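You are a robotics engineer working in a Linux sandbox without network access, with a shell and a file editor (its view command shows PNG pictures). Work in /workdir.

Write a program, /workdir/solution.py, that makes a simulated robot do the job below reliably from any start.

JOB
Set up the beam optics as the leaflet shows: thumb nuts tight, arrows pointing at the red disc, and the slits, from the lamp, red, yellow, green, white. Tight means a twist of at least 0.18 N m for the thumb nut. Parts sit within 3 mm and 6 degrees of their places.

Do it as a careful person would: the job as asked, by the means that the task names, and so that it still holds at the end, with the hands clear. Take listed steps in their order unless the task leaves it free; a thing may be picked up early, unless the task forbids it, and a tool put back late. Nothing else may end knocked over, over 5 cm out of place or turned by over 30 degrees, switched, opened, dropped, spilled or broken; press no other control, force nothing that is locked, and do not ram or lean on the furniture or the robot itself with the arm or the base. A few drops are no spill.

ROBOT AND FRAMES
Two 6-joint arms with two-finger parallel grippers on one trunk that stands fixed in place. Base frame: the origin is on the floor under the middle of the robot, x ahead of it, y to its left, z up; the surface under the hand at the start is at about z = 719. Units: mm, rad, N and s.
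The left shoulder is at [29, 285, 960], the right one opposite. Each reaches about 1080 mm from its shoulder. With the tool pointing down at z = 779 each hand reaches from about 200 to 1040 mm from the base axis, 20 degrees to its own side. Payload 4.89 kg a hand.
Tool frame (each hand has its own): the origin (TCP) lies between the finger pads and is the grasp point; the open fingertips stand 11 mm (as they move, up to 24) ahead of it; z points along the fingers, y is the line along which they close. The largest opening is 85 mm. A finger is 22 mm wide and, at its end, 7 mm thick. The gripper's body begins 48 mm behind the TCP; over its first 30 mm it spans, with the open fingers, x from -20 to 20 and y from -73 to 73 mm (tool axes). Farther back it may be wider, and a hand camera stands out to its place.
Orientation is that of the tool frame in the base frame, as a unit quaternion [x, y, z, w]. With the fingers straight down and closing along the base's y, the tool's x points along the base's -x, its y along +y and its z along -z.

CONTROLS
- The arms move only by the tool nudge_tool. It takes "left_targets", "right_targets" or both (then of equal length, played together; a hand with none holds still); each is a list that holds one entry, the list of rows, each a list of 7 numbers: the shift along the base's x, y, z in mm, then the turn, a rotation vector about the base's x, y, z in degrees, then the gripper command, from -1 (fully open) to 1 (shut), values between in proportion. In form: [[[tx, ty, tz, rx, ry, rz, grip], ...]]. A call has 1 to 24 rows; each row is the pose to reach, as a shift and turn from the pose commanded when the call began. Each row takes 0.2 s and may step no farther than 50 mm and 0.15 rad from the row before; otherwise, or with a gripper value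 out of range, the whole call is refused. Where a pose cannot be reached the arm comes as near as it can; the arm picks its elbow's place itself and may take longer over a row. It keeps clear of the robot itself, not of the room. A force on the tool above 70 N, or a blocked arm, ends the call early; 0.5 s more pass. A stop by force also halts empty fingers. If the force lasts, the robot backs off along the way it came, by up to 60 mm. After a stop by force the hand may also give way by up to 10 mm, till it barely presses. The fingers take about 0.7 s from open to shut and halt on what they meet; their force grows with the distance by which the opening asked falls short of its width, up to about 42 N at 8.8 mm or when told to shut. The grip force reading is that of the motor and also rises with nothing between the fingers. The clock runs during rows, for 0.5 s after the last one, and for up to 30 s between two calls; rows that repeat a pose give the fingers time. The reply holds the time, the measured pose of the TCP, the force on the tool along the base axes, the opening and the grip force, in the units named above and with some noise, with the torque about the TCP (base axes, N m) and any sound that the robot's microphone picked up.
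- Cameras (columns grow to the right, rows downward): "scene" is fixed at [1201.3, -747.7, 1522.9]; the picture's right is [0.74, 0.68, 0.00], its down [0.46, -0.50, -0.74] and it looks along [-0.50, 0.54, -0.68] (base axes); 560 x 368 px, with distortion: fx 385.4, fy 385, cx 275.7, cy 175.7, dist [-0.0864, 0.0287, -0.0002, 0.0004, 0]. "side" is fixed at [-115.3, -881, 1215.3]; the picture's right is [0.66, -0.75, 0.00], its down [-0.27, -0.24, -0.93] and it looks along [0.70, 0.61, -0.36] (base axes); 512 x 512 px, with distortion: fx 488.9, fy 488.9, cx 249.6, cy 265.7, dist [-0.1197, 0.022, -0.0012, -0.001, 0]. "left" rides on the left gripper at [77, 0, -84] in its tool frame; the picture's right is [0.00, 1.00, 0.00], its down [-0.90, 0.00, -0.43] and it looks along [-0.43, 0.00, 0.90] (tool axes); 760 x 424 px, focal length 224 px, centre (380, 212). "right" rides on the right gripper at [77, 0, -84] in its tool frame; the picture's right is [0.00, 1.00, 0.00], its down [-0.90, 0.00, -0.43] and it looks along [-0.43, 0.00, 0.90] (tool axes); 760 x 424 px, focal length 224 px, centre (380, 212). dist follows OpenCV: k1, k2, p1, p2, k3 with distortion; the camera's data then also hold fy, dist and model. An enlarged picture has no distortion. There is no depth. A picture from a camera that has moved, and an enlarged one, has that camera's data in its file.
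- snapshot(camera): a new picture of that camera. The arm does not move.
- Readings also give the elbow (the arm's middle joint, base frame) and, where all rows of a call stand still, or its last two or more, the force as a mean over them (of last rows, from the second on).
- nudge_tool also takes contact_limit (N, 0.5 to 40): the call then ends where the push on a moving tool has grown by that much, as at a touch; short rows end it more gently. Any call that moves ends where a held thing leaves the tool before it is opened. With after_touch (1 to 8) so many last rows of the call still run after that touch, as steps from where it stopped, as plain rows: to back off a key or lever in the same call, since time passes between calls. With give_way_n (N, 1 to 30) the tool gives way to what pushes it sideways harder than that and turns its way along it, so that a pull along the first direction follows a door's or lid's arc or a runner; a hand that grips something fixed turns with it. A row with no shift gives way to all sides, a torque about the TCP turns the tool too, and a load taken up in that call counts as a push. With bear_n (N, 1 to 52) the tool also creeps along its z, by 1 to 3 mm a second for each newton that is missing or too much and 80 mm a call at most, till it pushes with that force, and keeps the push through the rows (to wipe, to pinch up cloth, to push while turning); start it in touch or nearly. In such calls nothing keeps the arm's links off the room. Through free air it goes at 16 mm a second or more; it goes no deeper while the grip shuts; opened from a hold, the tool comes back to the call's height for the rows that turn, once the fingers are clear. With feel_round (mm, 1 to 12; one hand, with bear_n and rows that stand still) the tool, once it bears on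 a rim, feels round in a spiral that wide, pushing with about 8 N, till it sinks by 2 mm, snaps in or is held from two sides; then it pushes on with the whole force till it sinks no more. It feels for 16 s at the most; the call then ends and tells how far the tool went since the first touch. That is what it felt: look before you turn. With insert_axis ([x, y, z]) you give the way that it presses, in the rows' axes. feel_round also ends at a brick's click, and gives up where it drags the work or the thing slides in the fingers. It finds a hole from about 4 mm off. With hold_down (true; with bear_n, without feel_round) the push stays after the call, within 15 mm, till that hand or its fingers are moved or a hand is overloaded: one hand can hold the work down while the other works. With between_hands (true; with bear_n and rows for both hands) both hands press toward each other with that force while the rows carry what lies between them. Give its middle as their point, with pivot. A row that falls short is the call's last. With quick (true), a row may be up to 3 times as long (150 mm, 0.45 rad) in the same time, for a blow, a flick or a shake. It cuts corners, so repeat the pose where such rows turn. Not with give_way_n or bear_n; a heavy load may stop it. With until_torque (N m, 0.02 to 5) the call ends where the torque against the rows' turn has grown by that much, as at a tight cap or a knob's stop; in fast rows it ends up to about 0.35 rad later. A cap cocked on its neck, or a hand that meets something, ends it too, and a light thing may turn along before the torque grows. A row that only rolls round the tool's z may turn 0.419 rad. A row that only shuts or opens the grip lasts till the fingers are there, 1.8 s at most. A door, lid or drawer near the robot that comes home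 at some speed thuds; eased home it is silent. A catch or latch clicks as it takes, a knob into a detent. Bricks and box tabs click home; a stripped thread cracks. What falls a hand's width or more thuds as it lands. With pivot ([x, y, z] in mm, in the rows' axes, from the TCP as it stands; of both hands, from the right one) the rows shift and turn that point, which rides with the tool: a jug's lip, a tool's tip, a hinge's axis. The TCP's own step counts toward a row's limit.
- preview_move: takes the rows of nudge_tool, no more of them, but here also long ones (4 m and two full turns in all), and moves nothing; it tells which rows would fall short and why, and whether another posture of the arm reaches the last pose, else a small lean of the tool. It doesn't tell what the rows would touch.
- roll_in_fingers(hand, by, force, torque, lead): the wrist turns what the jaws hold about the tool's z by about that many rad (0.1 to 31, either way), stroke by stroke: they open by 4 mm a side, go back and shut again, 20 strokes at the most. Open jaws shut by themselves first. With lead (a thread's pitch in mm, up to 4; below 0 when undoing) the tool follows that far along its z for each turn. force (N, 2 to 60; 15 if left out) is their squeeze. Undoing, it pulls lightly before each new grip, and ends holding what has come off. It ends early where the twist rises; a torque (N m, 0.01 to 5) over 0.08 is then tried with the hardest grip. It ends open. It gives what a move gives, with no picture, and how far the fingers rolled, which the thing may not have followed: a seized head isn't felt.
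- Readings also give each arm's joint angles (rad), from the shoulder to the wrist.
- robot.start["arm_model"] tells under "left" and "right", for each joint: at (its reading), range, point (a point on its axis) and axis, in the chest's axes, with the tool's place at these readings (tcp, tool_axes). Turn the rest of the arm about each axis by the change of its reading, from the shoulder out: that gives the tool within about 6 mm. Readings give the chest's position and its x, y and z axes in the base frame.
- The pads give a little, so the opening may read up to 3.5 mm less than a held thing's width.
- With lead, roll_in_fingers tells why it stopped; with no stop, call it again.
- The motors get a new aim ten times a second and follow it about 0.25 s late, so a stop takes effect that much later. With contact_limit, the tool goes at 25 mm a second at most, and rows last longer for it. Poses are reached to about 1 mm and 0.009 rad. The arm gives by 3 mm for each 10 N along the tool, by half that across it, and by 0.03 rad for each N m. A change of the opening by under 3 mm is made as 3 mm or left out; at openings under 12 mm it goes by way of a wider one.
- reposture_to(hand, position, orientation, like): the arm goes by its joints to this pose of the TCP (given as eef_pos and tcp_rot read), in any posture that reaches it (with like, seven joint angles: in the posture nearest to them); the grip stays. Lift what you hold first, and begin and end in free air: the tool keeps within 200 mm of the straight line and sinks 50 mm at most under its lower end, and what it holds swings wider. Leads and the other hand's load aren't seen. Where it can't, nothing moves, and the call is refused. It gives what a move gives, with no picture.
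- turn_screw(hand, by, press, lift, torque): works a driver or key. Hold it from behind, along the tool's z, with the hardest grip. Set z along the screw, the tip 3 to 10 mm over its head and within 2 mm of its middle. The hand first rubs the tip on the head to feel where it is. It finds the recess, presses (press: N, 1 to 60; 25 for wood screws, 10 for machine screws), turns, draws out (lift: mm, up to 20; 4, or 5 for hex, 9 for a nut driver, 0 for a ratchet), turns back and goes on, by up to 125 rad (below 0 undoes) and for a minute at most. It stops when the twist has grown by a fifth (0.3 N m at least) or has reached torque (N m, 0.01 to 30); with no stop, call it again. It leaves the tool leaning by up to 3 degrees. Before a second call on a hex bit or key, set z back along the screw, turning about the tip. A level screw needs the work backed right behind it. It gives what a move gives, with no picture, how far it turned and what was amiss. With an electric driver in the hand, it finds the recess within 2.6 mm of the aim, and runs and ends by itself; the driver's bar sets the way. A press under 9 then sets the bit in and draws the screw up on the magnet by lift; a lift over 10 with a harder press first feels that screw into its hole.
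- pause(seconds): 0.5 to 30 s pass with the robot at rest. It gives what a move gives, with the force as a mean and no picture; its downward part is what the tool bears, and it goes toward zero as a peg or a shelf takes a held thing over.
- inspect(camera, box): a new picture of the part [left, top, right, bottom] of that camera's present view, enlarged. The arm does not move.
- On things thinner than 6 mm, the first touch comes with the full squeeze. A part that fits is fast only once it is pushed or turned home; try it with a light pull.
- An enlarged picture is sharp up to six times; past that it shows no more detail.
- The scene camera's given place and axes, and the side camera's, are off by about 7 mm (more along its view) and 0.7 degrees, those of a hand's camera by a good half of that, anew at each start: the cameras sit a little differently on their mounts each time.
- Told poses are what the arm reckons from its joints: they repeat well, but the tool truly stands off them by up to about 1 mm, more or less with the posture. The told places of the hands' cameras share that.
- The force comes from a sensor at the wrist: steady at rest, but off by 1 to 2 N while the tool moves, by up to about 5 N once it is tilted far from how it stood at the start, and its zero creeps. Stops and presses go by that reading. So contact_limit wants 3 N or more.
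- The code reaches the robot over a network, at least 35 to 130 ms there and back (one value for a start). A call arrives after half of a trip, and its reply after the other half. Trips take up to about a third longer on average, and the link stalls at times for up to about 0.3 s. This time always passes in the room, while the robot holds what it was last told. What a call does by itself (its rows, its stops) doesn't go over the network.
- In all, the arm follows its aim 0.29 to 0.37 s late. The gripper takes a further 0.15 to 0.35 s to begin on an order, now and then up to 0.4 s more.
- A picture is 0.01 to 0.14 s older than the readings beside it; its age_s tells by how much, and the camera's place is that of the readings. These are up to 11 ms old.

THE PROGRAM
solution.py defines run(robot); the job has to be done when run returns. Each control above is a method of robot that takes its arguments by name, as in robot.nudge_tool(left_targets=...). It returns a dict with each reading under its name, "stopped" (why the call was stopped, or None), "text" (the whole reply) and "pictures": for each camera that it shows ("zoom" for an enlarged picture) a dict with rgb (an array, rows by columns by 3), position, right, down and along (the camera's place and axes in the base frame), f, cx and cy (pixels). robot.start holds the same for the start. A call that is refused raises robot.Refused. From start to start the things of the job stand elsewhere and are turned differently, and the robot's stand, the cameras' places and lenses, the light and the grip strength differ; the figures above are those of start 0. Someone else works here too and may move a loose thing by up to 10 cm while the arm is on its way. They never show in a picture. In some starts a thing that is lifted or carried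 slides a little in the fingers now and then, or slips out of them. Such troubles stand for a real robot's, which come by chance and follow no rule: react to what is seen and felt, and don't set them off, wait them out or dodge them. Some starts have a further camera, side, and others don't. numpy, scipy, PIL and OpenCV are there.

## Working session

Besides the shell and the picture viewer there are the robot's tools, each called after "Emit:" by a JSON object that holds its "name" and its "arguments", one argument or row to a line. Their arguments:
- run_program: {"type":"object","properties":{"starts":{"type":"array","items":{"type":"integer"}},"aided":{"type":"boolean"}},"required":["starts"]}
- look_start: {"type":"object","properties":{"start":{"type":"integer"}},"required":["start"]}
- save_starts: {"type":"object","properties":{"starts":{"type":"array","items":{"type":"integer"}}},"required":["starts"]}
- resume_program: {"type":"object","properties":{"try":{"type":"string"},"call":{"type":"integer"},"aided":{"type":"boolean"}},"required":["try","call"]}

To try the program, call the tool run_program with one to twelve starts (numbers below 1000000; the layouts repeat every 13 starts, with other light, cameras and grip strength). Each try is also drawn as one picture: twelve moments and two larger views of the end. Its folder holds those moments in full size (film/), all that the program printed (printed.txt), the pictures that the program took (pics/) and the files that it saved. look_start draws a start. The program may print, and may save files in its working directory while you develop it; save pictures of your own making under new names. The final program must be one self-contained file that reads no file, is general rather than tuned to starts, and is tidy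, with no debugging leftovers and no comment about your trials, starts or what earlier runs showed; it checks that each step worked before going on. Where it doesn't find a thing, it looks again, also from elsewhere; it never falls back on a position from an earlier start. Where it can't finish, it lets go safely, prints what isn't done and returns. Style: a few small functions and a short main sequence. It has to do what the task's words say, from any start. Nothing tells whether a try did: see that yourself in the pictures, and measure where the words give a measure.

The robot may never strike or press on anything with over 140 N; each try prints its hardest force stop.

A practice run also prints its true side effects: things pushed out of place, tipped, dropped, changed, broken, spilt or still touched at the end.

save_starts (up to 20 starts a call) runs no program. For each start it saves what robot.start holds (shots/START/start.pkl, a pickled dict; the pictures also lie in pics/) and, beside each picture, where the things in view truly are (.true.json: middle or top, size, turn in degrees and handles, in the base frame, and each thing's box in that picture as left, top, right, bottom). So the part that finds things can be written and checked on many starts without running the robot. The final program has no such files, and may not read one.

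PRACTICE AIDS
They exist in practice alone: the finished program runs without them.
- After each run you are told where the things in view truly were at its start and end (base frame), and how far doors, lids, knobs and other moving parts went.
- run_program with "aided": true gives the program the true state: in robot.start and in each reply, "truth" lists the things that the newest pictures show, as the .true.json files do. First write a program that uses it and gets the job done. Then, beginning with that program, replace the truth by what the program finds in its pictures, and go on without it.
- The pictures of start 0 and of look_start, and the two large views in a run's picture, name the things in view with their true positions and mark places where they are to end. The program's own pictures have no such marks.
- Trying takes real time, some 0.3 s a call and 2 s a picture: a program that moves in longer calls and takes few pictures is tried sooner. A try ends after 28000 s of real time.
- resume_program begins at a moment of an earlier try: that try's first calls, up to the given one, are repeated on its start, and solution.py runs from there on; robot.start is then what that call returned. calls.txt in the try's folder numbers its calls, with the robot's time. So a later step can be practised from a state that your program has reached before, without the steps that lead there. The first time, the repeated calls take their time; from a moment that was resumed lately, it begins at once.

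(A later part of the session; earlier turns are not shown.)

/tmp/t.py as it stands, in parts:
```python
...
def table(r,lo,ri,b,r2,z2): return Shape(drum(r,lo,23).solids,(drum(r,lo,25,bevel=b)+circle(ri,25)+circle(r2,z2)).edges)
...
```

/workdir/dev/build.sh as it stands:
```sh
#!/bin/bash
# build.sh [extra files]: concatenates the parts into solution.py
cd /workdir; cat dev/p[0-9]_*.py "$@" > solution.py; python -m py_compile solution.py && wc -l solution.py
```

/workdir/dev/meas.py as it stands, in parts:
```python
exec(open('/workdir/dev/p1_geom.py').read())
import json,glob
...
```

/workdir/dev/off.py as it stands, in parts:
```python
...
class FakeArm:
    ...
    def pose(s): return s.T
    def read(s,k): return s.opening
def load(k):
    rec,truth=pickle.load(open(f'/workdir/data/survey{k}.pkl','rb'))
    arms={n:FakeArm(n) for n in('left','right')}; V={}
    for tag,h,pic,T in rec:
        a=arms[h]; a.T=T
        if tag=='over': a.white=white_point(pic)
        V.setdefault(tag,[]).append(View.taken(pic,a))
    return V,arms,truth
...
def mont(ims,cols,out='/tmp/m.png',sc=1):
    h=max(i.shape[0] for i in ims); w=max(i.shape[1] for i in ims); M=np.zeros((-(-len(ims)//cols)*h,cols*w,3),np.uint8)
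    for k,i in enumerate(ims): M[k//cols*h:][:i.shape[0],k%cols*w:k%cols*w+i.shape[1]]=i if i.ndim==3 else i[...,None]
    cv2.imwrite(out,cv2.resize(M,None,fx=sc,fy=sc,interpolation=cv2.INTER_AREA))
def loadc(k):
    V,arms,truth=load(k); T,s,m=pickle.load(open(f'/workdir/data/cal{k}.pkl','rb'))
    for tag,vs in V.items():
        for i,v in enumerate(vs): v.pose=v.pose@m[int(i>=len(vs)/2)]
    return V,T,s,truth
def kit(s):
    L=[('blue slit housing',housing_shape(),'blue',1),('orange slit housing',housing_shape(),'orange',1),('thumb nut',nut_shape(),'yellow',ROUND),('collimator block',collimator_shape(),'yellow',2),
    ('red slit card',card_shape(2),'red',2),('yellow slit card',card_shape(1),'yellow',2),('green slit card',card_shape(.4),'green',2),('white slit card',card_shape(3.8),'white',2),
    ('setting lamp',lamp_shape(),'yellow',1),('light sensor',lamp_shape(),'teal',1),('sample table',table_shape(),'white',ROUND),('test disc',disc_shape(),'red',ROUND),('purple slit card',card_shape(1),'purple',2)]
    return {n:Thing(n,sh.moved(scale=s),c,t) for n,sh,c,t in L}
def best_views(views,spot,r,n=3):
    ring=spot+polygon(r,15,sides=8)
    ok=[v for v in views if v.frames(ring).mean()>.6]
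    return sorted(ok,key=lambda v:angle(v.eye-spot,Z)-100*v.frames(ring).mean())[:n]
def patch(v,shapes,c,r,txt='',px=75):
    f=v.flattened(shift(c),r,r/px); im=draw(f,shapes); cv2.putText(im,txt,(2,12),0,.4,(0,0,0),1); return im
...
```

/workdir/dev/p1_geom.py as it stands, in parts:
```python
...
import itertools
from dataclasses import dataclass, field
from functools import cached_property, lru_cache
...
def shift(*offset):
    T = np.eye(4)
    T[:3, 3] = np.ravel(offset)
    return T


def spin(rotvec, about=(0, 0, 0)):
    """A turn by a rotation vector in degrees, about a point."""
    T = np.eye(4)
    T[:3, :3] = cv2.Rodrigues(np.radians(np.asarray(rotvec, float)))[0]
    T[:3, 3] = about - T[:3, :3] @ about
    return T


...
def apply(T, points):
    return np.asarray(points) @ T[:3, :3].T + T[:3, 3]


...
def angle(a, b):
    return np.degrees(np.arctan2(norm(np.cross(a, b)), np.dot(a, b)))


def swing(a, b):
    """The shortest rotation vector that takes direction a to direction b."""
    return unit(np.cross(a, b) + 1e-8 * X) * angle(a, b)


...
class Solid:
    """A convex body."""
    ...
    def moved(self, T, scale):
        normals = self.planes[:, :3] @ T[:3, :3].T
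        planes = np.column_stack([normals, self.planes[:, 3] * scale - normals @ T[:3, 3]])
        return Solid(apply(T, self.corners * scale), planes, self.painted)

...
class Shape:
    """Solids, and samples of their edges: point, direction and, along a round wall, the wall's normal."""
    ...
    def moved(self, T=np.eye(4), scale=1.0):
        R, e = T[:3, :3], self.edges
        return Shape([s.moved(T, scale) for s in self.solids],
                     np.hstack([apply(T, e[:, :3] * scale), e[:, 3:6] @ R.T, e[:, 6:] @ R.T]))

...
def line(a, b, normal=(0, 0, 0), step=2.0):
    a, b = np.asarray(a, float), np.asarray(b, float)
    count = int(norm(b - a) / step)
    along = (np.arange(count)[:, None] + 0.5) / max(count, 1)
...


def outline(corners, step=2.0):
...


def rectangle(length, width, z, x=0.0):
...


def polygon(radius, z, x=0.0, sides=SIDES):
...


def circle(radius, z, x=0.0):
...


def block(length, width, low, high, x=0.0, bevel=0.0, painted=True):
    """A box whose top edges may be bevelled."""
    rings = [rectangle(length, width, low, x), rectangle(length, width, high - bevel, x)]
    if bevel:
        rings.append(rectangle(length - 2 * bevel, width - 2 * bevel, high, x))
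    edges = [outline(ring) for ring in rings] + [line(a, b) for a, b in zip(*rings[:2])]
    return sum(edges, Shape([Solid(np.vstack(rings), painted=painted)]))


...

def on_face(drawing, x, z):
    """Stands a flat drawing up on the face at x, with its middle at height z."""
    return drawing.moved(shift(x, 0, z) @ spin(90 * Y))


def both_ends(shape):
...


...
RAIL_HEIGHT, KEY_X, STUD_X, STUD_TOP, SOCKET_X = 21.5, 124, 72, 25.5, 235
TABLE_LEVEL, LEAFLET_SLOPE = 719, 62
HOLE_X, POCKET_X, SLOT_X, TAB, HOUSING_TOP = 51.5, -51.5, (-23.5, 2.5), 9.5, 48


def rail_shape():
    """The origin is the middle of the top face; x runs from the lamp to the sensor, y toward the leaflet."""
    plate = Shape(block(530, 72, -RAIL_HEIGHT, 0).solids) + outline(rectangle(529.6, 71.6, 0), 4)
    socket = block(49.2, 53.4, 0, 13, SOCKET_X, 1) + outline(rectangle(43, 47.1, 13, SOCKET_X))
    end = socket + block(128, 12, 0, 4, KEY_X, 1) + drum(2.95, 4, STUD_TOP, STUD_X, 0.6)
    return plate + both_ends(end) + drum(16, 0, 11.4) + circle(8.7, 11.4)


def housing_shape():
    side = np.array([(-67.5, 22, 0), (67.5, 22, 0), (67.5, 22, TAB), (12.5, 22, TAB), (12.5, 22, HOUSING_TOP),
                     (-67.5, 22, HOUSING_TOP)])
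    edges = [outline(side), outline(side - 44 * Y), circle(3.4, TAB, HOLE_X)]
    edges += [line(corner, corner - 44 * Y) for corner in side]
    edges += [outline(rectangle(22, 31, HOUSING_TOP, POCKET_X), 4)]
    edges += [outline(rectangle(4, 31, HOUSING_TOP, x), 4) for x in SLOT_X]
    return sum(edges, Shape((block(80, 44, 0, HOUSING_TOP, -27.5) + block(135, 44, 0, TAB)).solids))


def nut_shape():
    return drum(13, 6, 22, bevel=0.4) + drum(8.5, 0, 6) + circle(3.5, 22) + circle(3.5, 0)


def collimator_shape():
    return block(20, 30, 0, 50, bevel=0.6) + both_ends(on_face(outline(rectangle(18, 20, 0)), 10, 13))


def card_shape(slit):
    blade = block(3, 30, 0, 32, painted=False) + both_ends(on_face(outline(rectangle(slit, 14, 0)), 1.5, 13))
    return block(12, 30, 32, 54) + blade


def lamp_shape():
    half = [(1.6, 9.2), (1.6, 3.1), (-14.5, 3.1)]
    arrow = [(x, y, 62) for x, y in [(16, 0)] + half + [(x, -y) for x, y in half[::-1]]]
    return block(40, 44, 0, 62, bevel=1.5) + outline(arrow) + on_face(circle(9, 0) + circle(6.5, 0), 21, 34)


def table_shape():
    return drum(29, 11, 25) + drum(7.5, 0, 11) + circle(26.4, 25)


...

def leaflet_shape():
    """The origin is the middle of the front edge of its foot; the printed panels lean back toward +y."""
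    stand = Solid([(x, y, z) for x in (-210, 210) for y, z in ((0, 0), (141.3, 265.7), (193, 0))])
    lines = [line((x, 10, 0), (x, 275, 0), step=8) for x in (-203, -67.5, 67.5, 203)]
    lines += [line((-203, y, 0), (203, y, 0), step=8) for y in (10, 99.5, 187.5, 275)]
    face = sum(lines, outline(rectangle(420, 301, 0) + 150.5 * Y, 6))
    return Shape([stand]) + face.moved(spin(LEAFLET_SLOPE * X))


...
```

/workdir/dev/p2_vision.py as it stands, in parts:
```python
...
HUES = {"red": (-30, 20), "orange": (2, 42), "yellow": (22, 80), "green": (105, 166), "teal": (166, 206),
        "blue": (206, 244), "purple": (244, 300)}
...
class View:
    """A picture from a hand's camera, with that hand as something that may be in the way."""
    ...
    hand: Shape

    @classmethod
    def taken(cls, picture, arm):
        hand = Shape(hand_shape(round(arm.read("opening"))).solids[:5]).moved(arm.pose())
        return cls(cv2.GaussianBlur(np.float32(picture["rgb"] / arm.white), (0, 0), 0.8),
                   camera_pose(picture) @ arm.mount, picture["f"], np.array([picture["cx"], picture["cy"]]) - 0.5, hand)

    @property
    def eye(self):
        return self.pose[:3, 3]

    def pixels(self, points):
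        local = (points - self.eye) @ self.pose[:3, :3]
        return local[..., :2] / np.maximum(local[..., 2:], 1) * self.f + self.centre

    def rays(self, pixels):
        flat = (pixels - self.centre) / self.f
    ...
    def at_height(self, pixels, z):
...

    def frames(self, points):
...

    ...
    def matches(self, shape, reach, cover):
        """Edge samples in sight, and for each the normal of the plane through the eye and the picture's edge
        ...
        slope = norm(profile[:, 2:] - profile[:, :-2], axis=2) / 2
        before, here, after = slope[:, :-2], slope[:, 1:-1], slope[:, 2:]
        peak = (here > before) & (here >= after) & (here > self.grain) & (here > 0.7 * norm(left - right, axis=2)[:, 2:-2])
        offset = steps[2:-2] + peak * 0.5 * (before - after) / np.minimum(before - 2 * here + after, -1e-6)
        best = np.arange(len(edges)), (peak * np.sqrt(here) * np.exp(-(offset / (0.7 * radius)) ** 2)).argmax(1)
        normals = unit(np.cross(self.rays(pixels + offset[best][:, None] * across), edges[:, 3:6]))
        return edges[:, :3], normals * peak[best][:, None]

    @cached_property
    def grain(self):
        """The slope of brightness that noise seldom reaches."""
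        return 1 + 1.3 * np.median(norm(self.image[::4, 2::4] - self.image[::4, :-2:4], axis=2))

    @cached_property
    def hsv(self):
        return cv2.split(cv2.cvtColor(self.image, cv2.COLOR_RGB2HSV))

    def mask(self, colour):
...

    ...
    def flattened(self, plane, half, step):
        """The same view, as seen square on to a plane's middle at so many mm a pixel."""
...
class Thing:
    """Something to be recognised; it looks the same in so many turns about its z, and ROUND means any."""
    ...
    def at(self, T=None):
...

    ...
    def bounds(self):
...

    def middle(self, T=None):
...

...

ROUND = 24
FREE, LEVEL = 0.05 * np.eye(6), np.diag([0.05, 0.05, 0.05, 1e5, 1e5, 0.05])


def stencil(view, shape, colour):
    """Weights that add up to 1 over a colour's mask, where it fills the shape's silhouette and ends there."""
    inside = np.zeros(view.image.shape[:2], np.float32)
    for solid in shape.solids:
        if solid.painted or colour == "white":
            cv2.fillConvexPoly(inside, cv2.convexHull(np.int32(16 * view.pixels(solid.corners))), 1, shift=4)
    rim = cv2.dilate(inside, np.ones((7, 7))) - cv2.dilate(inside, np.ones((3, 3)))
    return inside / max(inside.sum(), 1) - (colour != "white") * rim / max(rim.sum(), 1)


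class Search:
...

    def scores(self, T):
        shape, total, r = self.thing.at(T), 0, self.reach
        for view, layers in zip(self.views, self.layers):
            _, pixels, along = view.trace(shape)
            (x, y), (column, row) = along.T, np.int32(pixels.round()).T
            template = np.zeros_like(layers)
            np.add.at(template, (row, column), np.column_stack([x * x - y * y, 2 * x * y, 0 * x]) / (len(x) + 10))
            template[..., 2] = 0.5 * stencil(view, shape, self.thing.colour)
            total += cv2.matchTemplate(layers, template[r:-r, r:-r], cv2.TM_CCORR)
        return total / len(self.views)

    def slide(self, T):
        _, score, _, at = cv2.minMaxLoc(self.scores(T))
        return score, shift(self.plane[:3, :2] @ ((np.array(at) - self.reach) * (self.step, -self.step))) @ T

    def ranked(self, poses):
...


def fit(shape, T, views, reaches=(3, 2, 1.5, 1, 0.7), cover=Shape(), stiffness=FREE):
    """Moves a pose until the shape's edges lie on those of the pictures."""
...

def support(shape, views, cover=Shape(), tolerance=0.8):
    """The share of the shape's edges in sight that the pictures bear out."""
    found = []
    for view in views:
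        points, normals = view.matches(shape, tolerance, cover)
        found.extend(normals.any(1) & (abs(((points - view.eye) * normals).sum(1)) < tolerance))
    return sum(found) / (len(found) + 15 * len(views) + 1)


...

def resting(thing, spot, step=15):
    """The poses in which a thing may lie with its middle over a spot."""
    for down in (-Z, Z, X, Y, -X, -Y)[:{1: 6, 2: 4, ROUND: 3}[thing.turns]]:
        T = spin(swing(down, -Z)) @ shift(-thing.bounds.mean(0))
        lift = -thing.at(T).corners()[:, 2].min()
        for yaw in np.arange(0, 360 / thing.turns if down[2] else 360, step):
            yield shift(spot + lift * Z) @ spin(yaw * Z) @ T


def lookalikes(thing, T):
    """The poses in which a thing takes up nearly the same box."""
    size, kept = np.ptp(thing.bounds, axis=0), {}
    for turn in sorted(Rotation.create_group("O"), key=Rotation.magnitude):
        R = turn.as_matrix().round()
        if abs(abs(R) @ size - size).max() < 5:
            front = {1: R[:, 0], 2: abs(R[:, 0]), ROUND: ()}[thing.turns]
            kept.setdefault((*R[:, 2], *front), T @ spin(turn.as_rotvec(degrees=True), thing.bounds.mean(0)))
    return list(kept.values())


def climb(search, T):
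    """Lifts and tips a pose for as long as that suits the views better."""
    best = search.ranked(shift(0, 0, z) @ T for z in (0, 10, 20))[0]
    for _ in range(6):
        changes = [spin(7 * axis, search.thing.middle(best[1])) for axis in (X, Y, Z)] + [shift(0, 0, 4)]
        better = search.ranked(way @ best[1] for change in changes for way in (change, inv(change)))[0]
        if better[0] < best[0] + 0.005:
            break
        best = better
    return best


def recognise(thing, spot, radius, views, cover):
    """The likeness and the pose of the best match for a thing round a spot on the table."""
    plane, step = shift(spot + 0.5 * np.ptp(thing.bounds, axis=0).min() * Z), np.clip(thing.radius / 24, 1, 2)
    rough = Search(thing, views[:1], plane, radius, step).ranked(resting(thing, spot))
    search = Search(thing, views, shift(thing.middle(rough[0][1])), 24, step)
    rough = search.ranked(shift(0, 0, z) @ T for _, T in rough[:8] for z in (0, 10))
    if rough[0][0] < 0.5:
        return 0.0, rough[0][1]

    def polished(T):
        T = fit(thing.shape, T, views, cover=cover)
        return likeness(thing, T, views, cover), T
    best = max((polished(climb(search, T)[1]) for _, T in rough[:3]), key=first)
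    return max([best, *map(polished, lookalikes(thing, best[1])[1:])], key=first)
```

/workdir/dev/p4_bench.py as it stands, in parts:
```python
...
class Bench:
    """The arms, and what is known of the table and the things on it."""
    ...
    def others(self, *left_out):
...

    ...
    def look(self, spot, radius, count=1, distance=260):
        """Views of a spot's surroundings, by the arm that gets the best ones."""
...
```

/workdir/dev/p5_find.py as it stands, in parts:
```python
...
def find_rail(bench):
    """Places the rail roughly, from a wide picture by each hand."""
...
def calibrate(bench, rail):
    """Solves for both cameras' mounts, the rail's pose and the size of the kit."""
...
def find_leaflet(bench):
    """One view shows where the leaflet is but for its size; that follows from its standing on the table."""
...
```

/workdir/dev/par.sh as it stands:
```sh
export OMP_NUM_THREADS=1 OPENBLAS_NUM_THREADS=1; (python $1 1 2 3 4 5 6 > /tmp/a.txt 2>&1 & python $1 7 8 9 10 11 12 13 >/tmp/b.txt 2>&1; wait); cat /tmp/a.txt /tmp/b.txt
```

View /tmp/m.png

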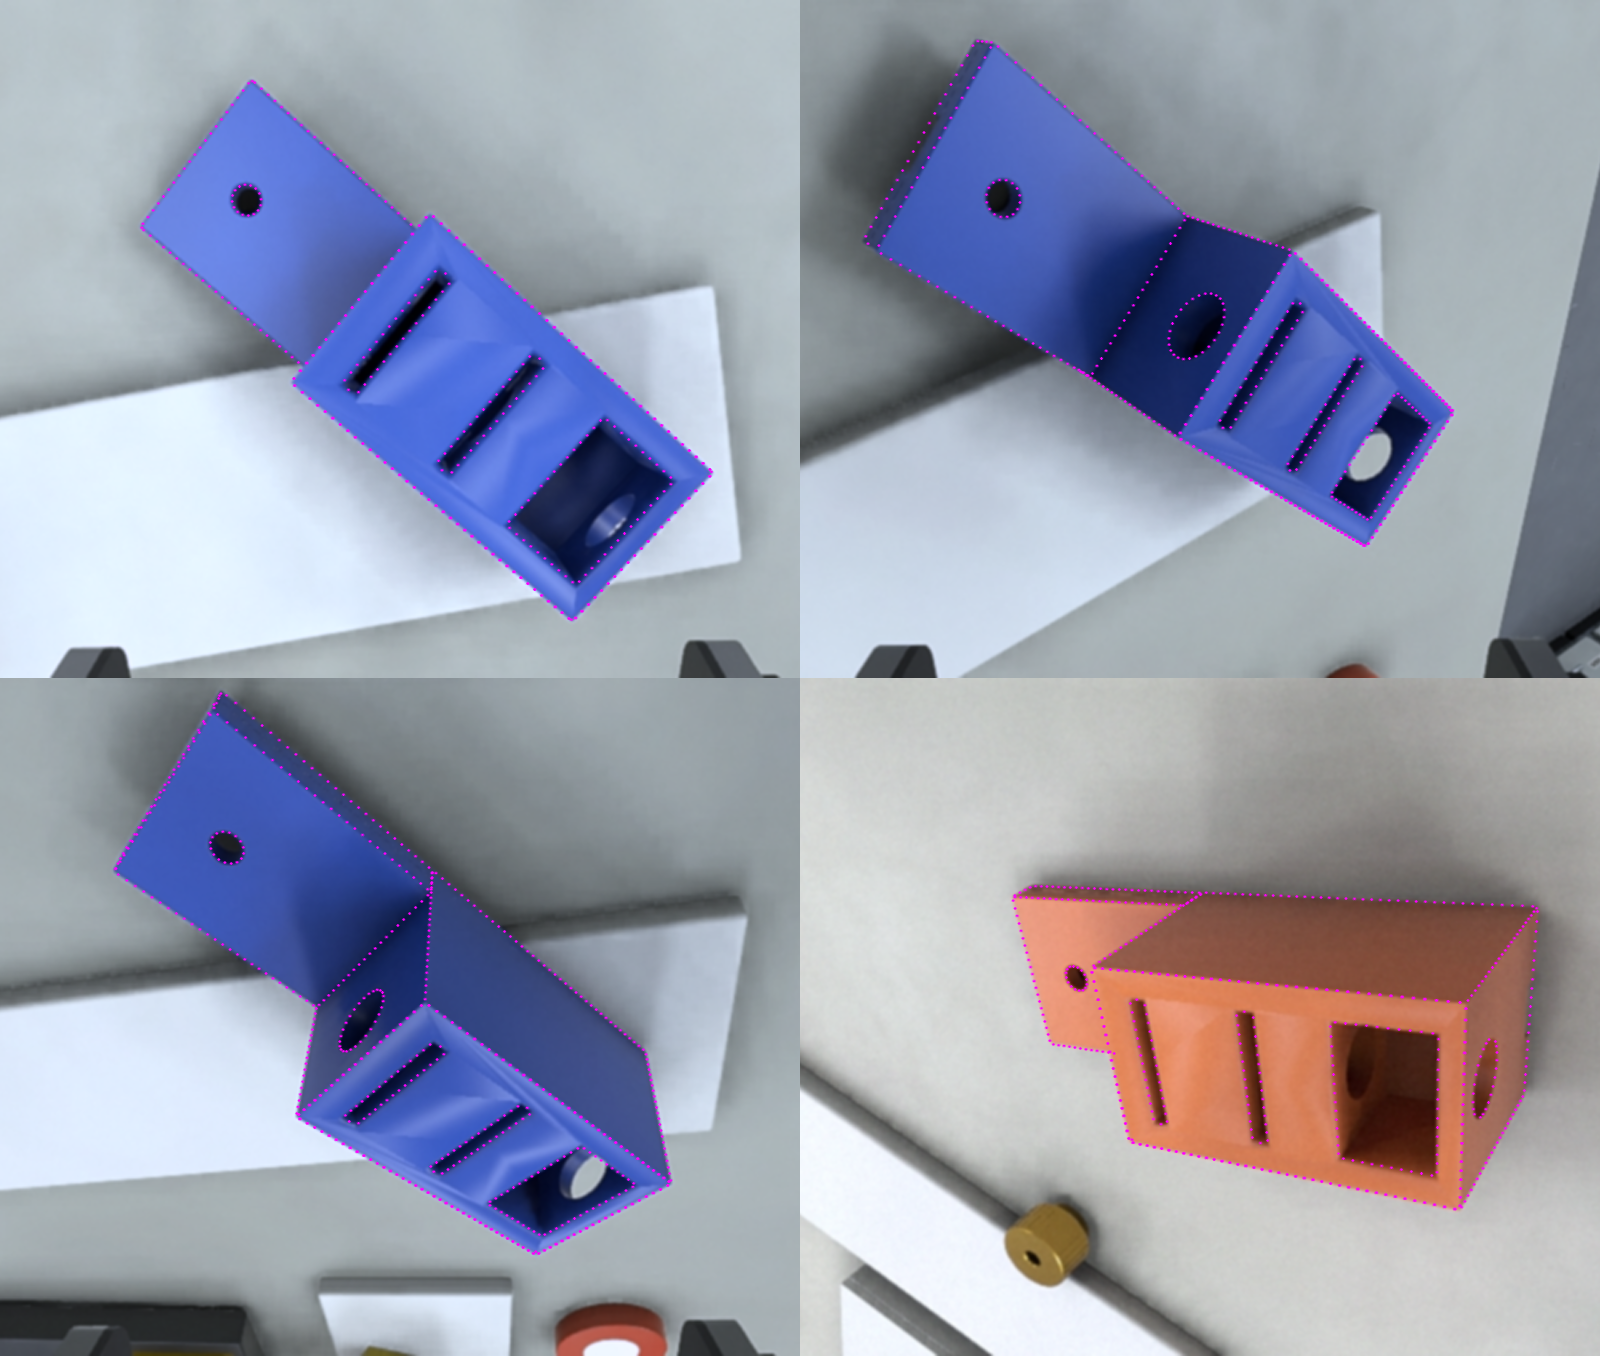

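```bash
cd /workdir && python - <<'E'
import re
s=open('dev/p1_geom.py').read()
a=s.index('def block('); b=s.index('def on_face(')
s=s[:a]+'''def chamfered(low, high, foot, bevel):
    """Heights and insets of the rings of a body whose lower and upper edges may be chamfered."""
    return sorted({(low, foot), (low + foot, 0), (high - bevel, 0), (high, bevel)})


def block(length, width, low, high, x=0.0, foot=0.0, bevel=0.0, painted=True):
    rings = [rectangle(length - 2 * inset, width - 2 * inset, z, x) for z, inset in chamfered(low, high, foot, bevel)]
    uprights = map(line, rectangle(length, width, low + foot, x), rectangle(length, width, high - bevel, x))
    return sum([*map(outline, rings), *uprights], Shape([Solid(np.vstack(rings), painted=painted)]))


def drum(radius, low, high, x=0.0, foot=0.0, bevel=0.0):
    rings = [(radius - inset, z, x) for z, inset in chamfered(low, high, foot, bevel)]
    wall = map(line, polygon(radius, low + foot, x), polygon(radius, high - bevel, x), polygon(1, 0))
    return sum([*(circle(*ring) for ring in rings), *wall], Shape([Solid(np.vstack([polygon(*ring) for ring in rings]))]))


'''+s[b:]
a=s.index('def rail_shape('); b=s.index('def leaflet_shape(')
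s=s[:a]+'''def rail_shape():
    """The origin is the middle of the top face; x runs from the lamp to the sensor, y toward the leaflet."""
    plate = Shape(block(530, 72, -RAIL_HEIGHT, 0, painted=False).solids) + outline(rectangle(529.6, 71.6, 0), 4)
    socket = block(49.2, 53.4, 0, 13, SOCKET_X, bevel=1) + outline(rectangle(43, 47.1, 13, SOCKET_X))
    end = socket + block(128, 12, 0, 4, KEY_X, bevel=1) + drum(2.95, 4, STUD_TOP, STUD_X, bevel=0.6)
    return plate + both_ends(end) + drum(16, 0, 11.4) + circle(8.7, 11.4)


def housing_shape():
    side = np.array([(-67.5, 22, 0), (67.5, 22, 0), (67.5, 22, TAB), (12.5, 22, TAB), (12.5, 22, 47.1), (-67.5, 22, 47.1)])
    edges = [outline(side), outline(side - 44 * Y), circle(3.5, TAB, HOLE_X)]
    edges += [line(corner, corner - 44 * Y) for corner in side]
    edges += [outline(rectangle(length, 30.8, 46.5, x)) for x, length in zip((POCKET_X, *SLOT_X), (20.8, 3.8, 3.8))]
    edges += [on_face(circle(7.8, 0), x, 33.2) for x in (-67.5, 12.5)]
    return sum(edges, Shape((block(80, 44, 0, 46.5, -27.5) + block(135, 44, 0, TAB)).solids))


def nut_shape():
    return drum(12.8, 6, 22) + drum(8.5, 0, 6) + circle(3.6, 22) + circle(3.6, 0)


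def collimator_shape():
    return block(20, 30, 0, 50, foot=0.9, bevel=0.6) + both_ends(on_face(outline(rectangle(18, 20, 0)), 10, 13.4))


def card_shape(slit):
    blade = Shape(block(3, 30, 0, 32.3, painted=False).solids, block(3, 30, 0.9, 32.3).edges)
    return block(11.4, 29.5, 32.3, 53.7) + blade + both_ends(on_face(outline(rectangle(slit, 14, 0)), 1.5, 14))


def lamp_shape():
    half = [(2, 9), (2, 3), (-14, 3)]
    arrow = [(x, y, 62) for x, y in [(16, 0)] + half + [(x, -y) for x, y in half[::-1]]]
    lens = on_face(circle(9.5, 0) + circle(6.8, 0), 21.7, 32)
    return block(40, 44, 0, 62, foot=0.9, bevel=1.5) + outline(arrow) + lens


def table_shape():
    return drum(28.5, 11, 25) + drum(7.5, 0, 11) + circle(26.2, 25)


def disc_shape():
    return drum(24.9, 0, 12, foot=0.7) + circle(12.5, 12)


'''+s[b:]
s=s.replace("= 51.5, -51.5, (-23.5, 2.5), 9.5, 48","= 51.5, -52.2, (-23.5, 2.5), 9, 48")
open('dev/p1_geom.py','w').write(s)

s=open('dev/p2_vision.py').read()
a=s.index('def stencil('); b=s.index('    def scores(')
s=s[:a]+'''def silhouette(view, solids):
    inside = np.zeros(view.image.shape[:2], np.float32)
    for solid in solids:
        corners = np.clip(view.pixels(solid.corners), -9000, 9000)
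        cv2.fillConvexPoly(inside, cv2.convexHull(np.int32(16 * corners)), 1, shift=4)
    return inside


def grown(image, size):
    return cv2.dilate(image, np.ones((size, size)))


def stencil(view, shape, colour):
    """Weights that add up to 1 over a colour's mask, where it fills the shape's silhouette and ends there."""
    inside = silhouette(view, [solid for solid in shape.solids if solid.painted or colour not in HUES])
    rim = (colour != "white") * (grown(inside, 7) - grown(inside, 3))
    return inside / max(inside.sum(), 1) - rim / max(rim.sum(), 1)


class Search:
    """Slides a thing's outline and colour over some views, within a plane and apart from what is known."""

    def __init__(self, thing, views, plane, radius, step, known=Shape()):
        self.thing, self.plane, self.step, self.reach = thing, plane, step, int(radius / step)
        self.views = [view.flattened(plane, radius + 1.1 * thing.radius + 4 * step, step) for view in views]
        self.layers = [np.dstack([view.strokes, view.mask(thing.colour)]).astype(np.float32) for view in self.views]
        for view, layers in zip(self.views, self.layers):
            layers[grown(silhouette(view, [solid for solid in known.solids if solid.painted]), 5) > 0] = 0

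'''+s[b:]
a=s.index('def support('); b=s.index('def resting(')
s=s[:a]+'''def support(shape, views, cover, tolerance=0.8):
    """How many of the shape's edge samples the pictures bear out, and how many are in sight."""
    found = []
    for view in views:
        points, normals = view.matches(shape, tolerance, cover)
        found.extend(normals.any(1) & (abs(((points - view.eye) * normals).sum(1)) < tolerance))
    return sum(found), len(found)


Match = namedtuple("Match", "evidence likeness pose")


def judged(thing, T, views, cover):
    """How well views bear out the edges and the colour of a thing in a pose: as a sum, and as a share."""
    shape, plane = thing.at(T), shift(thing.middle(T))
    flats = [view.flattened(plane, 1.3 * thing.radius + 5, 1) for view in views]
    tint = max((stencil(flat, shape, thing.colour) * flat.mask(thing.colour)).sum() for flat in flats)
    weight = np.clip(tint / 0.7, 0, 1) ** 2
    found, count = support(shape, views, cover)
    return Match(weight * (found - 0.4 * count), weight * found / (count + 20), T)


'''+s[b:]
a=s.index('def recognise(')
s=s[:a]+'''def glimpses(thing, spot, radius, view, known, step):
    """Scored rough poses of a thing round a spot on the table, from one view."""
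    search = Search(thing, [view], shift(spot + 0.5 * np.ptp(thing.bounds, axis=0).min() * Z), radius, step, known)
    coloured = search.layers[0][..., 2].sum() * step ** 2
    return search.ranked(resting(thing, spot)) if coloured > 0.15 * thing.radius ** 2 else []


def recognise(thing, spot, radius, views, known):
    """The best match for a thing round a spot on the table."""
    step = np.clip(thing.radius / 24, 1, 2)
    rough = glimpses(thing, spot, radius, views[0], known, step) if views else []
    if not rough:
        return Match(0, 0, None)
    search = Search(thing, views, shift(thing.middle(rough[0][1])), 24, step)
    rough = search.ranked(shift(0, 0, z) @ T for _, T in rough[:10] for z in (0, 10))

    def polished(T):
        T = fit(thing.shape, T, views, cover=known)
        sunk = thing.at(T).corners()[:, 2].min() < spot[2] - 5
        return Match(0, 0, T) if sunk else judged(thing, T, views, known)
    best = max((polished(climb(search, T)[1]) for _, T in rough[:3]), key=first)
    twins = [search.ranked(shift(0, 0, z) @ T for z in (0, -6, 6, 11))[0][1] for T in lookalikes(thing, best.pose)[1:]]
    return max([best, *map(polished, twins)], key=first)
'''
s=s.replace("    @property\n    def radius","    @cached_property\n    def radius")
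s=s.replace('''    def slide(self, T):
''','''    def slide(self, T):
        """The best score, and the pose shifted to where it has that."""
        T = shift(-self.plane[:3, :2] @ apply(inv(self.plane), self.thing.middle(T))[:2]) @ T
''')
open('dev/p2_vision.py','w').write(s)
s=open('dev/p1_geom.py').read()
s=s.replace("from dataclasses","from collections import namedtuple\nfrom dataclasses",1)
open('dev/p1_geom.py','w').write(s)
E
cat > dev/t_sur.py <<'E'
exec(open('/workdir/dev/off.py').read())
def leaflet_from(truth):
    L=[t for t in truth if t['name']=='leaflet'][0]; q=L['size'][0]/420
    return leaflet_shape().moved(shift(*L['centre'][:2],L['foot_top_z'][0]+4)@spin(L['yaw']*Z)@shift(0,-96.5*q,0),q)
def seek(th,looks,known):
    rough=sorted((g for spot,v in looks for g in glimpses(th,spot,125,v,known,2)[:40]),key=first,reverse=True)
    spots=[]
    for sc,T in rough:
        p=np.array([*th.middle(T)[:2],looks[0][0][2]])
        if len(spots)<5 and sc>.6*rough[0][0] and all(norm(p-q)>th.radius for q in spots): spots.append(p)
    return [recognise(th,p,15,best_views([v for _,v in looks],p,th.radius),known) for p in spots]
if __name__=='__main__':
  for k in map(int,sys.argv[1:]):
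    V,T,s,truth=loadc(k); K=kit(s); tz=T[2,3]-21.5*s; known=rail_shape().moved(T,s)+leaflet_from(truth); t0=time.time(); o=''
    looks=[(v.at_height(np.array([380,212.]),tz),v) for v in V['survey']]
    names=sorted(list(K)+['thumb nut','collimator block'],key=lambda n:(K[n].colour=='white',-K[n].radius))
    for n in names:
        th=K[n]; ms=seek(th,looks,known); tt=[t for t in truth if t['name']==n]
        err=lambda m:min((norm(th.middle(m.pose)-t['centre']),angle(m.pose[:3,2],Z)-t['tilt']) for t in tt) if m.pose is not None else (999,0)
        if not ms: o+=f'[{n} none] '; continue
        i=np.argmax([m.likeness for m in ms]); m=ms[i]; e,dt=err(m); wrong=max([0]+[x.likeness for x in ms if err(x)[0]>20])
        if m.likeness>.4: known=known+th.at(m.pose)
        if e>4 or abs(dt)>9 or m.likeness<.6 or wrong>m.likeness-.15 or i>1: o+=f'[{n} {m.likeness:.2f}/{wrong:.2f} #{i} e{e:.0f} t{dt:.0f}] '
    print(k,round(time.time()-t0),o,flush=True)
E
bash dev/par.sh dev/t_sur.py
```

```text
1 71 [light sensor 0.88/0.00 #0 e1 t179] [yellow slit card 0.85/0.44 #3 e2 t1] [white slit card 0.81/0.43 #3 e1 t2] 
2 81 [orange slit housing 0.25/0.25 #1 e73 t82] [white slit card 0.40/0.40 #4 e330 t76] [sample table 0.39/0.39 #0 e252 t92] 
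3 78 [test disc 0.88/0.00 #0 e1 t180] [white slit card 0.41/0.41 #1 e851 t79] 
4 67 [collimator block 0.72/0.00 #0 e3 t179] 
5 67 [setting lamp 0.80/0.00 #0 e1 t144] [light sensor 0.68/0.00 #0 e1 t180] [test disc 0.71/0.00 #0 e1 t177] 
6 65 [setting lamp 0.83/0.00 #0 e1 t180] [purple slit card 0.54/0.00 #0 e5 t9] [test disc 0.82/0.00 #0 e1 t177] 
7 80 [yellow slit card 0.74/0.47 #0 e6 t1] [test disc 0.87/0.00 #0 e2 t149] 
8 85 [test disc 0.83/0.00 #0 e1 t178] [white slit card 0.48/0.48 #3 e826 t86] 
9 79 [test disc 0.00/0.00 #0 e999 t0] [white slit card 0.37/0.37 #1 e1099 t-73] [sample table 0.56/0.56 #0 e363 t96] 
10 69 [test disc 0.85/0.00 #0 e2 t179] [white slit card 0.39/0.39 #0 e596 t-7] 
11 67 [light sensor 0.36/0.00 #0 e10 t153] [test disc 0.80/0.00 #0 e1 t177] [white slit card 0.67/0.44 #4 e2 t-0] 
12 73 [test disc 0.76/0.00 #0 e2 t179] [white slit card 0.79/0.42 #0 e4 t2] 
13 75 [light sensor 0.86/0.00 #0 e1 t180] [test disc 0.84/0.00 #0 e1 t179] 
```

```bash
cd /workdir && python - <<'E'
s=open('dev/p1_geom.py').read()
s=s.replace("return sum([*map(outline, rings), *uprights],","return sum([*map(outline, rings[bool(foot):]), *uprights],")
s=s.replace("    return sum([*(circle(*ring) for ring in rings), *wall], Shape([Solid(np.vstack([polygon(*ring) for ring in rings]))]))","    solid = Solid(np.vstack([polygon(*ring) for ring in rings]))\n    return sum([*(circle(*ring) for ring in rings[bool(foot):]), *wall], Shape([solid]))")
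open('dev/p1_geom.py','w').write(s)
s=open('dev/t_sur.py').read()
a=s.index('def seek('); b=s.index("if __name__")
s=s[:a]+'''def apart(th,found,count,gap):
    kept=[]
    for f in sorted(found,key=first,reverse=True):
        if len(kept)<count and all(norm(th.middle(f[-1])-th.middle(g[-1]))>gap for g in kept): kept.append(f)
    return kept
def seek(th,looks,known):
    found=[]
    for spot,v in looks:
        for sc,T in apart(th,glimpses(th,spot,125,v,known,np.clip(th.radius/22,1.4,2.5)),5,3):
            if sc<.6: break
            T=fit(th.shape,T,[v],(3,2,1),known,np.diag([.05,.05,.3,.1,.1,.05]))
            found.append((judged(th,T,[v],known).likeness,sc,T))
    top=apart(th,found,3,th.radius)
    global TOP; TOP=np.array([t[:2] for t in top]).ravel()
    spots=[np.array([*th.middle(T)[:2],looks[0][0][2]]) for l,_,T in top if l>.6*top[0][0]]
    return [recognise(th,p,15,best_views([v for _,v in looks],p,th.radius),known) for p in spots]
'''+s[b:]
s=s.replace("t{dt:.0f}] '","t{dt:.0f} {TOP}] '").replace("or i>1","or i>0 and n[0] not in 'tc'")
open('dev/t_sur.py','w').write(s)
E
bash dev/par.sh dev/t_sur.py
```

```text
1 59 
2 68 [blue slit housing 0.50/0.00 #0 e17 t180 [0.23 0.74 0.05 0.66]] [white slit card 0.38/0.38 #1 e738 t-78 [0.58 1.11 0.52 1.02 0.49 1.01]] [sample table 0.36/0.36 #1 e249 t93 [0.67 1.02 0.66 1.04 0.65 1.14]] 
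3 76 
4 62 
5 67 [light sensor 0.70/0.00 #0 e1 t180 [0.41 0.73 0.   0.62 0.   0.61]] 
6 64 [sample table 0.82/0.47 #2 e1 t1 [0.65 0.9  0.57 0.89 0.52 1.43]] 
7 70 [yellow slit card 0.74/0.00 #0 e6 t2 [0.74 1.16 0.43 0.94 0.4  0.87]] 
8 76 
9 72 [test disc none] [sample table 0.44/0.44 #0 e655 t84 [0.69 1.01 0.65 1.1  0.65 0.97]] 
10 66 
11 65 [light sensor 0.45/0.00 #0 e1 t71 [0.63 1.  ]] [sample table 0.39/0.39 #2 e339 t92 [0.65 0.96 0.65 0.97 0.6  1.13]] 
12 65 
13 77 [setting lamp 0.69/0.00 #1 e3 t5 [0.49 0.97 0.44 0.97 0.06 0.62]] 
```

```bash
cd /workdir && cat > /tmp/t.py <<'E'
__name__='x'
exec(open('/workdir/dev/t_sur.py').read())
ims=[]
for k,n in ((2,'blue slit housing'),(2,'white slit card'),(2,'sample table'),(11,'light sensor'),(11,'sample table'),(5,'light sensor'),(6,'sample table'),(13,'setting lamp')):
    V,T,s,truth=loadc(k); K=kit(s); th=K[n]; t=[t for t in truth if t['name']==n][0]; c=np.array(t['centre']); tz=T[2,3]-21.5*s
    known=rail_shape().moved(T,s)+leaflet_from(truth); p=np.array([*c[:2],tz])
    vs=best_views(V['survey'],p,th.radius); m=recognise(th,p,15,vs,known); print(k,n,apply(inv(T),c),m[:2])
    for i in range(3): ims.append(patch(vs[i],[th.at(m.pose)] if m.pose is not None else [],c,th.radius*1.4,f'{k} {n}',130) if i<len(vs) else np.zeros((9,9,3),np.uint8))
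mont(ims,6)
E
python /tmp/t.py
```

```text
2 blue slit housing [-367.23  -98.52   13.21] (np.float64(730.8), np.float64(0.9226319595083152))
2 white slit card [272.78 115.66 -15.79] (np.float64(76.6), np.float64(0.6531365313653137))
2 sample table [392.54 212.52  -8.79] (np.float64(201.39999999999998), np.float64(0.8080168776371308))
11 light sensor [ 294.91 -127.54   16.23] (np.float64(41.0), np.float64(0.455))
11 sample table [270.73 138.36  -8.77] (np.float64(137.2), np.float64(0.8581560283687943))
5 light sensor [310.55 -53.91  27.4 ] (np.float64(201.59999999999997), np.float64(0.5953582240161454))
6 sample table [305.57 118.48  -8.18] (np.float64(348.79999999999995), np.float64(0.8217821782178217))
13 setting lamp [-517.6   -36.92    8.75] (np.float64(178.79999999999998), np.float64(0.688026981450253))
```

View /tmp/m.png

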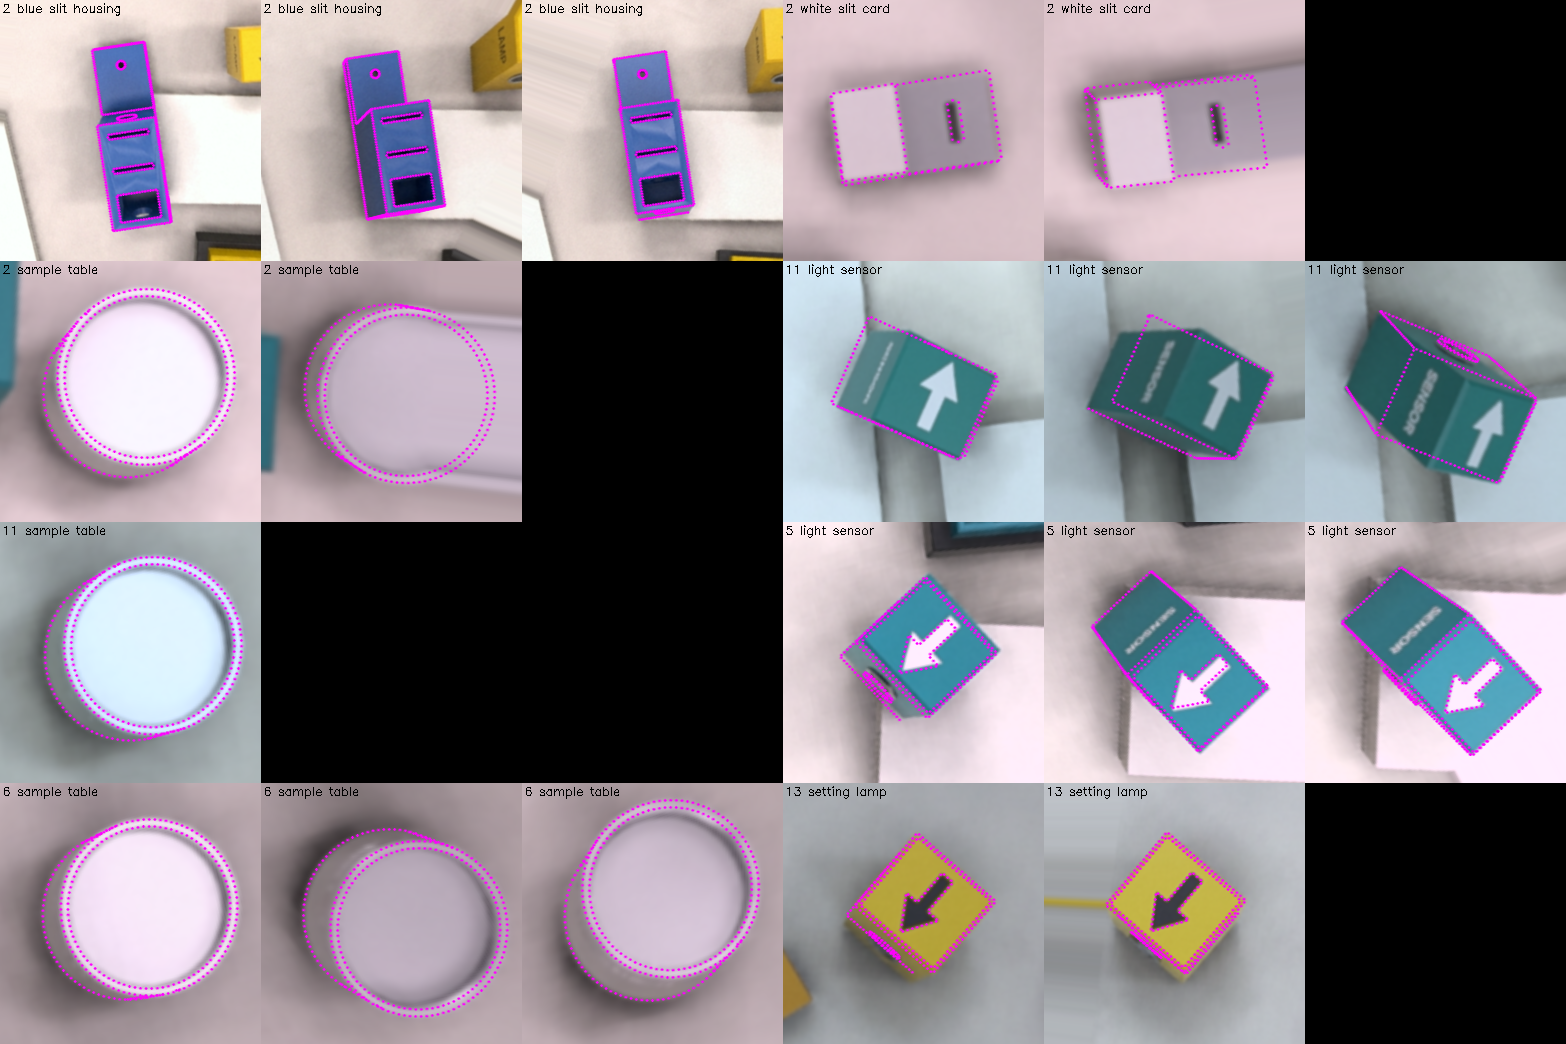

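```bash
cd /workdir && python - <<'E'
import pickle,numpy as np
for k in range(1,14):
    tr=pickle.load(open(f'data/survey{k}.pkl','rb'))[1]; pickle.dump(tr,open(f'data/truth{k}.pkl','wb'))
    r=[t for t in tr if t['name']=='optics rail'][0]['centre']; c=np.array([t['centre'] for t in tr if max(t['size'])<150 and 'board' not in t['name']])
    print(k,r[:2],'x',c[:,0].min(),c[:,0].max(),'y-ry',c[:,1].min()-r[1],c[:,1].max()-r[1],end=' | ')
E
```

```text
1 [871.0, 178.0] x 506.0 1019.0 y-ry -545.0 467.0 | 2 [742.0, -126.0] x 451.0 932.0 y-ry -536.0 438.0 | 3 [862.0, -112.0] x 495.0 984.0 y-ry -566.0 330.0 | 4 [779.0, -146.0] x 398.0 963.0 y-ry -576.0 430.0 | 5 [907.0, 79.0] x 521.0 1109.0 y-ry -580.0 457.0 | 6 [912.0, 138.0] x 558.0 1019.0 y-ry -563.0 447.0 | 7 [839.0, 64.0] x 476.0 989.0 y-ry -574.0 496.0 | 8 [898.0, -108.0] x 553.0 998.0 y-ry -547.0 464.0 | 9 [865.0, 136.0] x 494.0 1091.0 y-ry -598.0 462.0 | 10 [886.0, 104.0] x 503.0 1035.0 y-ry -558.0 467.0 | 11 [888.0, 38.0] x 529.0 1048.0 y-ry -517.0 360.0 | 12 [875.0, 104.0] x 573.0 1083.0 y-ry -583.0 460.0 | 13 [799.0, -132.0] x 427.0 918.0 y-ry -519.0 519.0 | 
```

```bash
cd /workdir && python - <<'E'
s=open('dev/p2_vision.py').read()
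a=s.index('def resting('); b=s.index('def lookalikes(')
s=s[:a]+'''def resting(thing, spot, step=15, leans=(0 * Z,)):
    """The poses in which a thing may lie, or lean on something, with its middle over a spot."""
    for down in (-Z, Z, X, Y, -X, -Y)[:{1: 6, 2: 4, ROUND: 3}[thing.turns]]:
        for yaw, lean in itertools.product(np.arange(0, 360 / thing.turns if down[2] else 360, step), leans):
            T = spin(yaw * Z) @ spin(lean) @ spin(swing(down, -Z)) @ shift(-thing.bounds.mean(0))
            yield shift(spot - apply(T, thing.shape.corners())[:, 2].min() * Z) @ T


'''+s[b:]
a=s.index('def climb(')
s=s[:a]+'''def climb(search, best):
    """Lifts and tips a scored pose for as long as that suits the views better."""
    for _ in range(7):
        changes = [spin(6 * axis, search.thing.middle(best[1])) for axis in (X, Y, Z)] + [shift(0, 0, 3)]
        better = search.ranked(way @ best[1] for change in changes for way in (change, inv(change)))[0]
        if better[0] < best[0] + 0.003:
            break
        best = better
    return best[1]


def apart(thing, found, count, gap):
    """The best few of some scored poses that keep a gap between them."""
    kept = []
    for item in sorted(found, key=first, reverse=True):
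        if len(kept) < count and all(norm(thing.middle(item[1]) - thing.middle(T)) > gap for _, T in kept):
            kept.append(item)
    return kept


def glimpses(thing, spot, radius, view, known, leans=(0 * Z,)):
    """Scored rough poses of a thing round a spot on the table, from one view."""
    plane, step = shift(spot + 0.5 * np.ptp(thing.bounds, axis=0).min() * Z), np.clip(thing.radius / 22, 1.3, 2.5)
    search = Search(thing, [view], plane, radius, step, known)
    coloured = search.layers[0][..., 2].sum() * step ** 2
    return search.ranked(resting(thing, spot, leans=leans)) if coloured > 0.15 * thing.radius ** 2 else []


def recognise(thing, spot, radius, views, known):
    """The best match for a thing round a spot on the table."""
    def polished(T):
        T = fit(thing.shape, T, views, (3, 3, 2, 2, 1.5, 1, 0.7), known)
        sunk = thing.at(T).corners()[:, 2].min() < spot[2] - 5
        return Match(0, 0, T) if sunk else judged(thing, T, views, known)
    best = Match(0, 0, None)
    for leans in ([0 * Z], polygon(18, 0, sides=6)):
        rough = glimpses(thing, spot, radius, views[0], known, leans) if views and best.likeness < 0.7 else []
        if not rough:
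            break
        search = Search(thing, views, shift(thing.middle(rough[0][1])), 24, np.clip(thing.radius / 24, 1, 2))
        rough = search.ranked(shift(0, 0, z) @ T for _, T in rough[:8 + 5 * len(leans)] for z in (0, 10, 20))
        match = max((polished(climb(search, found)) for found in rough[:3]), key=first)
        twins = [search.ranked(shift(0, 0, z) @ T for z in (0, -6, 6, 11))[0][1] for T in lookalikes(thing, match.pose)]
        best = max([best, match, *map(polished, twins)], key=first)
    return best


def seek(thing, tiles, known):
    """The best match for a thing in views of tiles of the table."""
    found = []
    for spot, view in tiles:
        for score, T in apart(thing, glimpses(thing, spot, 0.6 * TILE, view, known), 4, 3):
            T = fit(thing.shape, T, [view], (3, 2, 1), known, 3 * FREE)
            found.append((score + judged(thing, T, [view], known).likeness, T))
    matches = [Match(0, 0, None)]
    for _, T in apart(thing, found, 4, thing.radius):
        spot, corners = np.append(thing.middle(T)[:2], tiles[0][0][2]), thing.at(T).corners()
        views = [view for _, view in tiles if view.frames(corners).mean() > 0.7]
        views.sort(key=lambda view: angle(view.eye - spot, Z) - 100 * view.frames(corners).mean())
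        matches.append(recognise(thing, spot, 0.6 * thing.radius, views[:3], known))
        if matches[-1].likeness > 0.7:
            break
    return max(matches, key=lambda match: match.likeness)
'''
s=s.replace("ROUND = 24\n","ROUND, TILE = 24, 200\n")
open('dev/p2_vision.py','w').write(s)
E
cat >> dev/p5_find.py <<'E'


# ---------------------------------------------------------------- finding the parts

def sweep(bench, things, middle, rows, columns):
    """Looks for some things in tiles of the table round a middle."""
    tiles = []
    for j in range(columns):
        for i in range(rows)[::1 - 2 * (j % 2)]:
            spot = np.append(middle[:2] + TILE * np.array([i - (rows - 1) / 2, j - (columns - 1) / 2]), bench.level)
            tiles += [(spot, view) for view in bench.look(spot, 0.92 * TILE, distance=400)]
    for thing in things:
        thing.pose = None
    for thing in sorted(things, key=lambda t: (t.colour == "white", -t.radius)):
        match = seek(thing, tiles, bench.others())
        thing.pose = match.pose if match.likeness > 0.5 else None
E
cat > dev/main_close.py <<'E'

import pickle,time
cv2.setNumThreads(1)
def kit(s):
    L=[('blue slit housing',housing_shape(),'blue',1),('orange slit housing',housing_shape(),'orange',1)]+[('thumb nut',nut_shape(),'yellow',ROUND),('collimator block',collimator_shape(),'yellow',2)]*2+[
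    ('red slit card',card_shape(1.9),'red',2),('yellow slit card',card_shape(.9),'yellow',2),('green slit card',card_shape(.4),'green',2),('white slit card',card_shape(3.8),'white',2),
    ('setting lamp',lamp_shape(),'yellow',1),('light sensor',lamp_shape(),'teal',1),('sample table',table_shape(),'white',ROUND),('test disc',disc_shape(),'red',ROUND),('purple slit card',card_shape(1),'purple',2)]
    return [Thing(n,sh.moved(scale=s),c,t) for n,sh,c,t in L]
def run(robot):
    bench=Bench(robot); truth={}; raw=[]
    taken=View.taken
    def tk(pic,arm):
        for t in bench.link.state.get('truth',[]): truth[(t['name'],tuple(t['centre']))]=t
        v=taken(pic,arm); v.raw=(dict(pic,rgb=cv2.imencode('.png',pic['rgb'])[1]),arm.pose(),arm.mount,arm.white,arm.read('opening')); return v
    View.taken=staticmethod(tk)
    bench.rail=calibrate(bench,find_rail(bench)); L=find_leaflet(bench); bench.things=[bench.rail,L]
    K=kit(bench.scale); bench.things+=K; t0=time.process_time()
    global seek; sk=seek; log=[]
    def seek(th,tiles,known):
        m=sk(th,tiles,known); log.append((th,m)); raw[:]=[(s,v.raw) for s,v in tiles]; return m
    sweep(bench,K,bench.rail.pose[:3,3]+(-85,-30,0),4,7)
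    t=[t for t in truth.values() if t['name']=='leaflet']; o=''
    for th,m in log:
        e,dt=min([(999,0)]+[(norm(th.middle(m.pose)-t['centre']),angle(m.pose[:3,2],Z)-t['tilt']) for t in truth.values() if t['name']==th.name and m.pose is not None])
        if e>4 or abs(dt)>9 or m.likeness<.6: o+=f'[{th.name} {m.likeness:.2f} e{e:.0f} t{dt:.0f}]'
    print('leaflet',(L.middle()-t[0]['centre']).round(),round(np.ptp(L.bounds,axis=0)[0]-t[0]['size'][0]),len(raw),round(time.process_time()-t0),o)
    out=[]
    for t in sorted(list(truth.values()),key=lambda t:-t['centre'][1]):
        if max(t['size'])>150 or 'board' in t['name'] or 'purple' in t['name']: continue
        spot=np.array([*t['centre'][:2],bench.level+10]); r=norm(t['size'])/2
        try: vs=bench.look(spot,r+45,3)
        except Trouble as e: print(t['name'],e,bench.link.state['text'][:300]); continue
        out.append((t,[v.raw for v in vs]))
    pickle.dump((out,list(truth.values()),bench.rail.pose,bench.scale),open('close.pkl','wb')); pickle.dump(raw,open('tiles.pkl','wb'))
E
dev/build.sh dev/main_close.py
```

```text
990 solution.py
```

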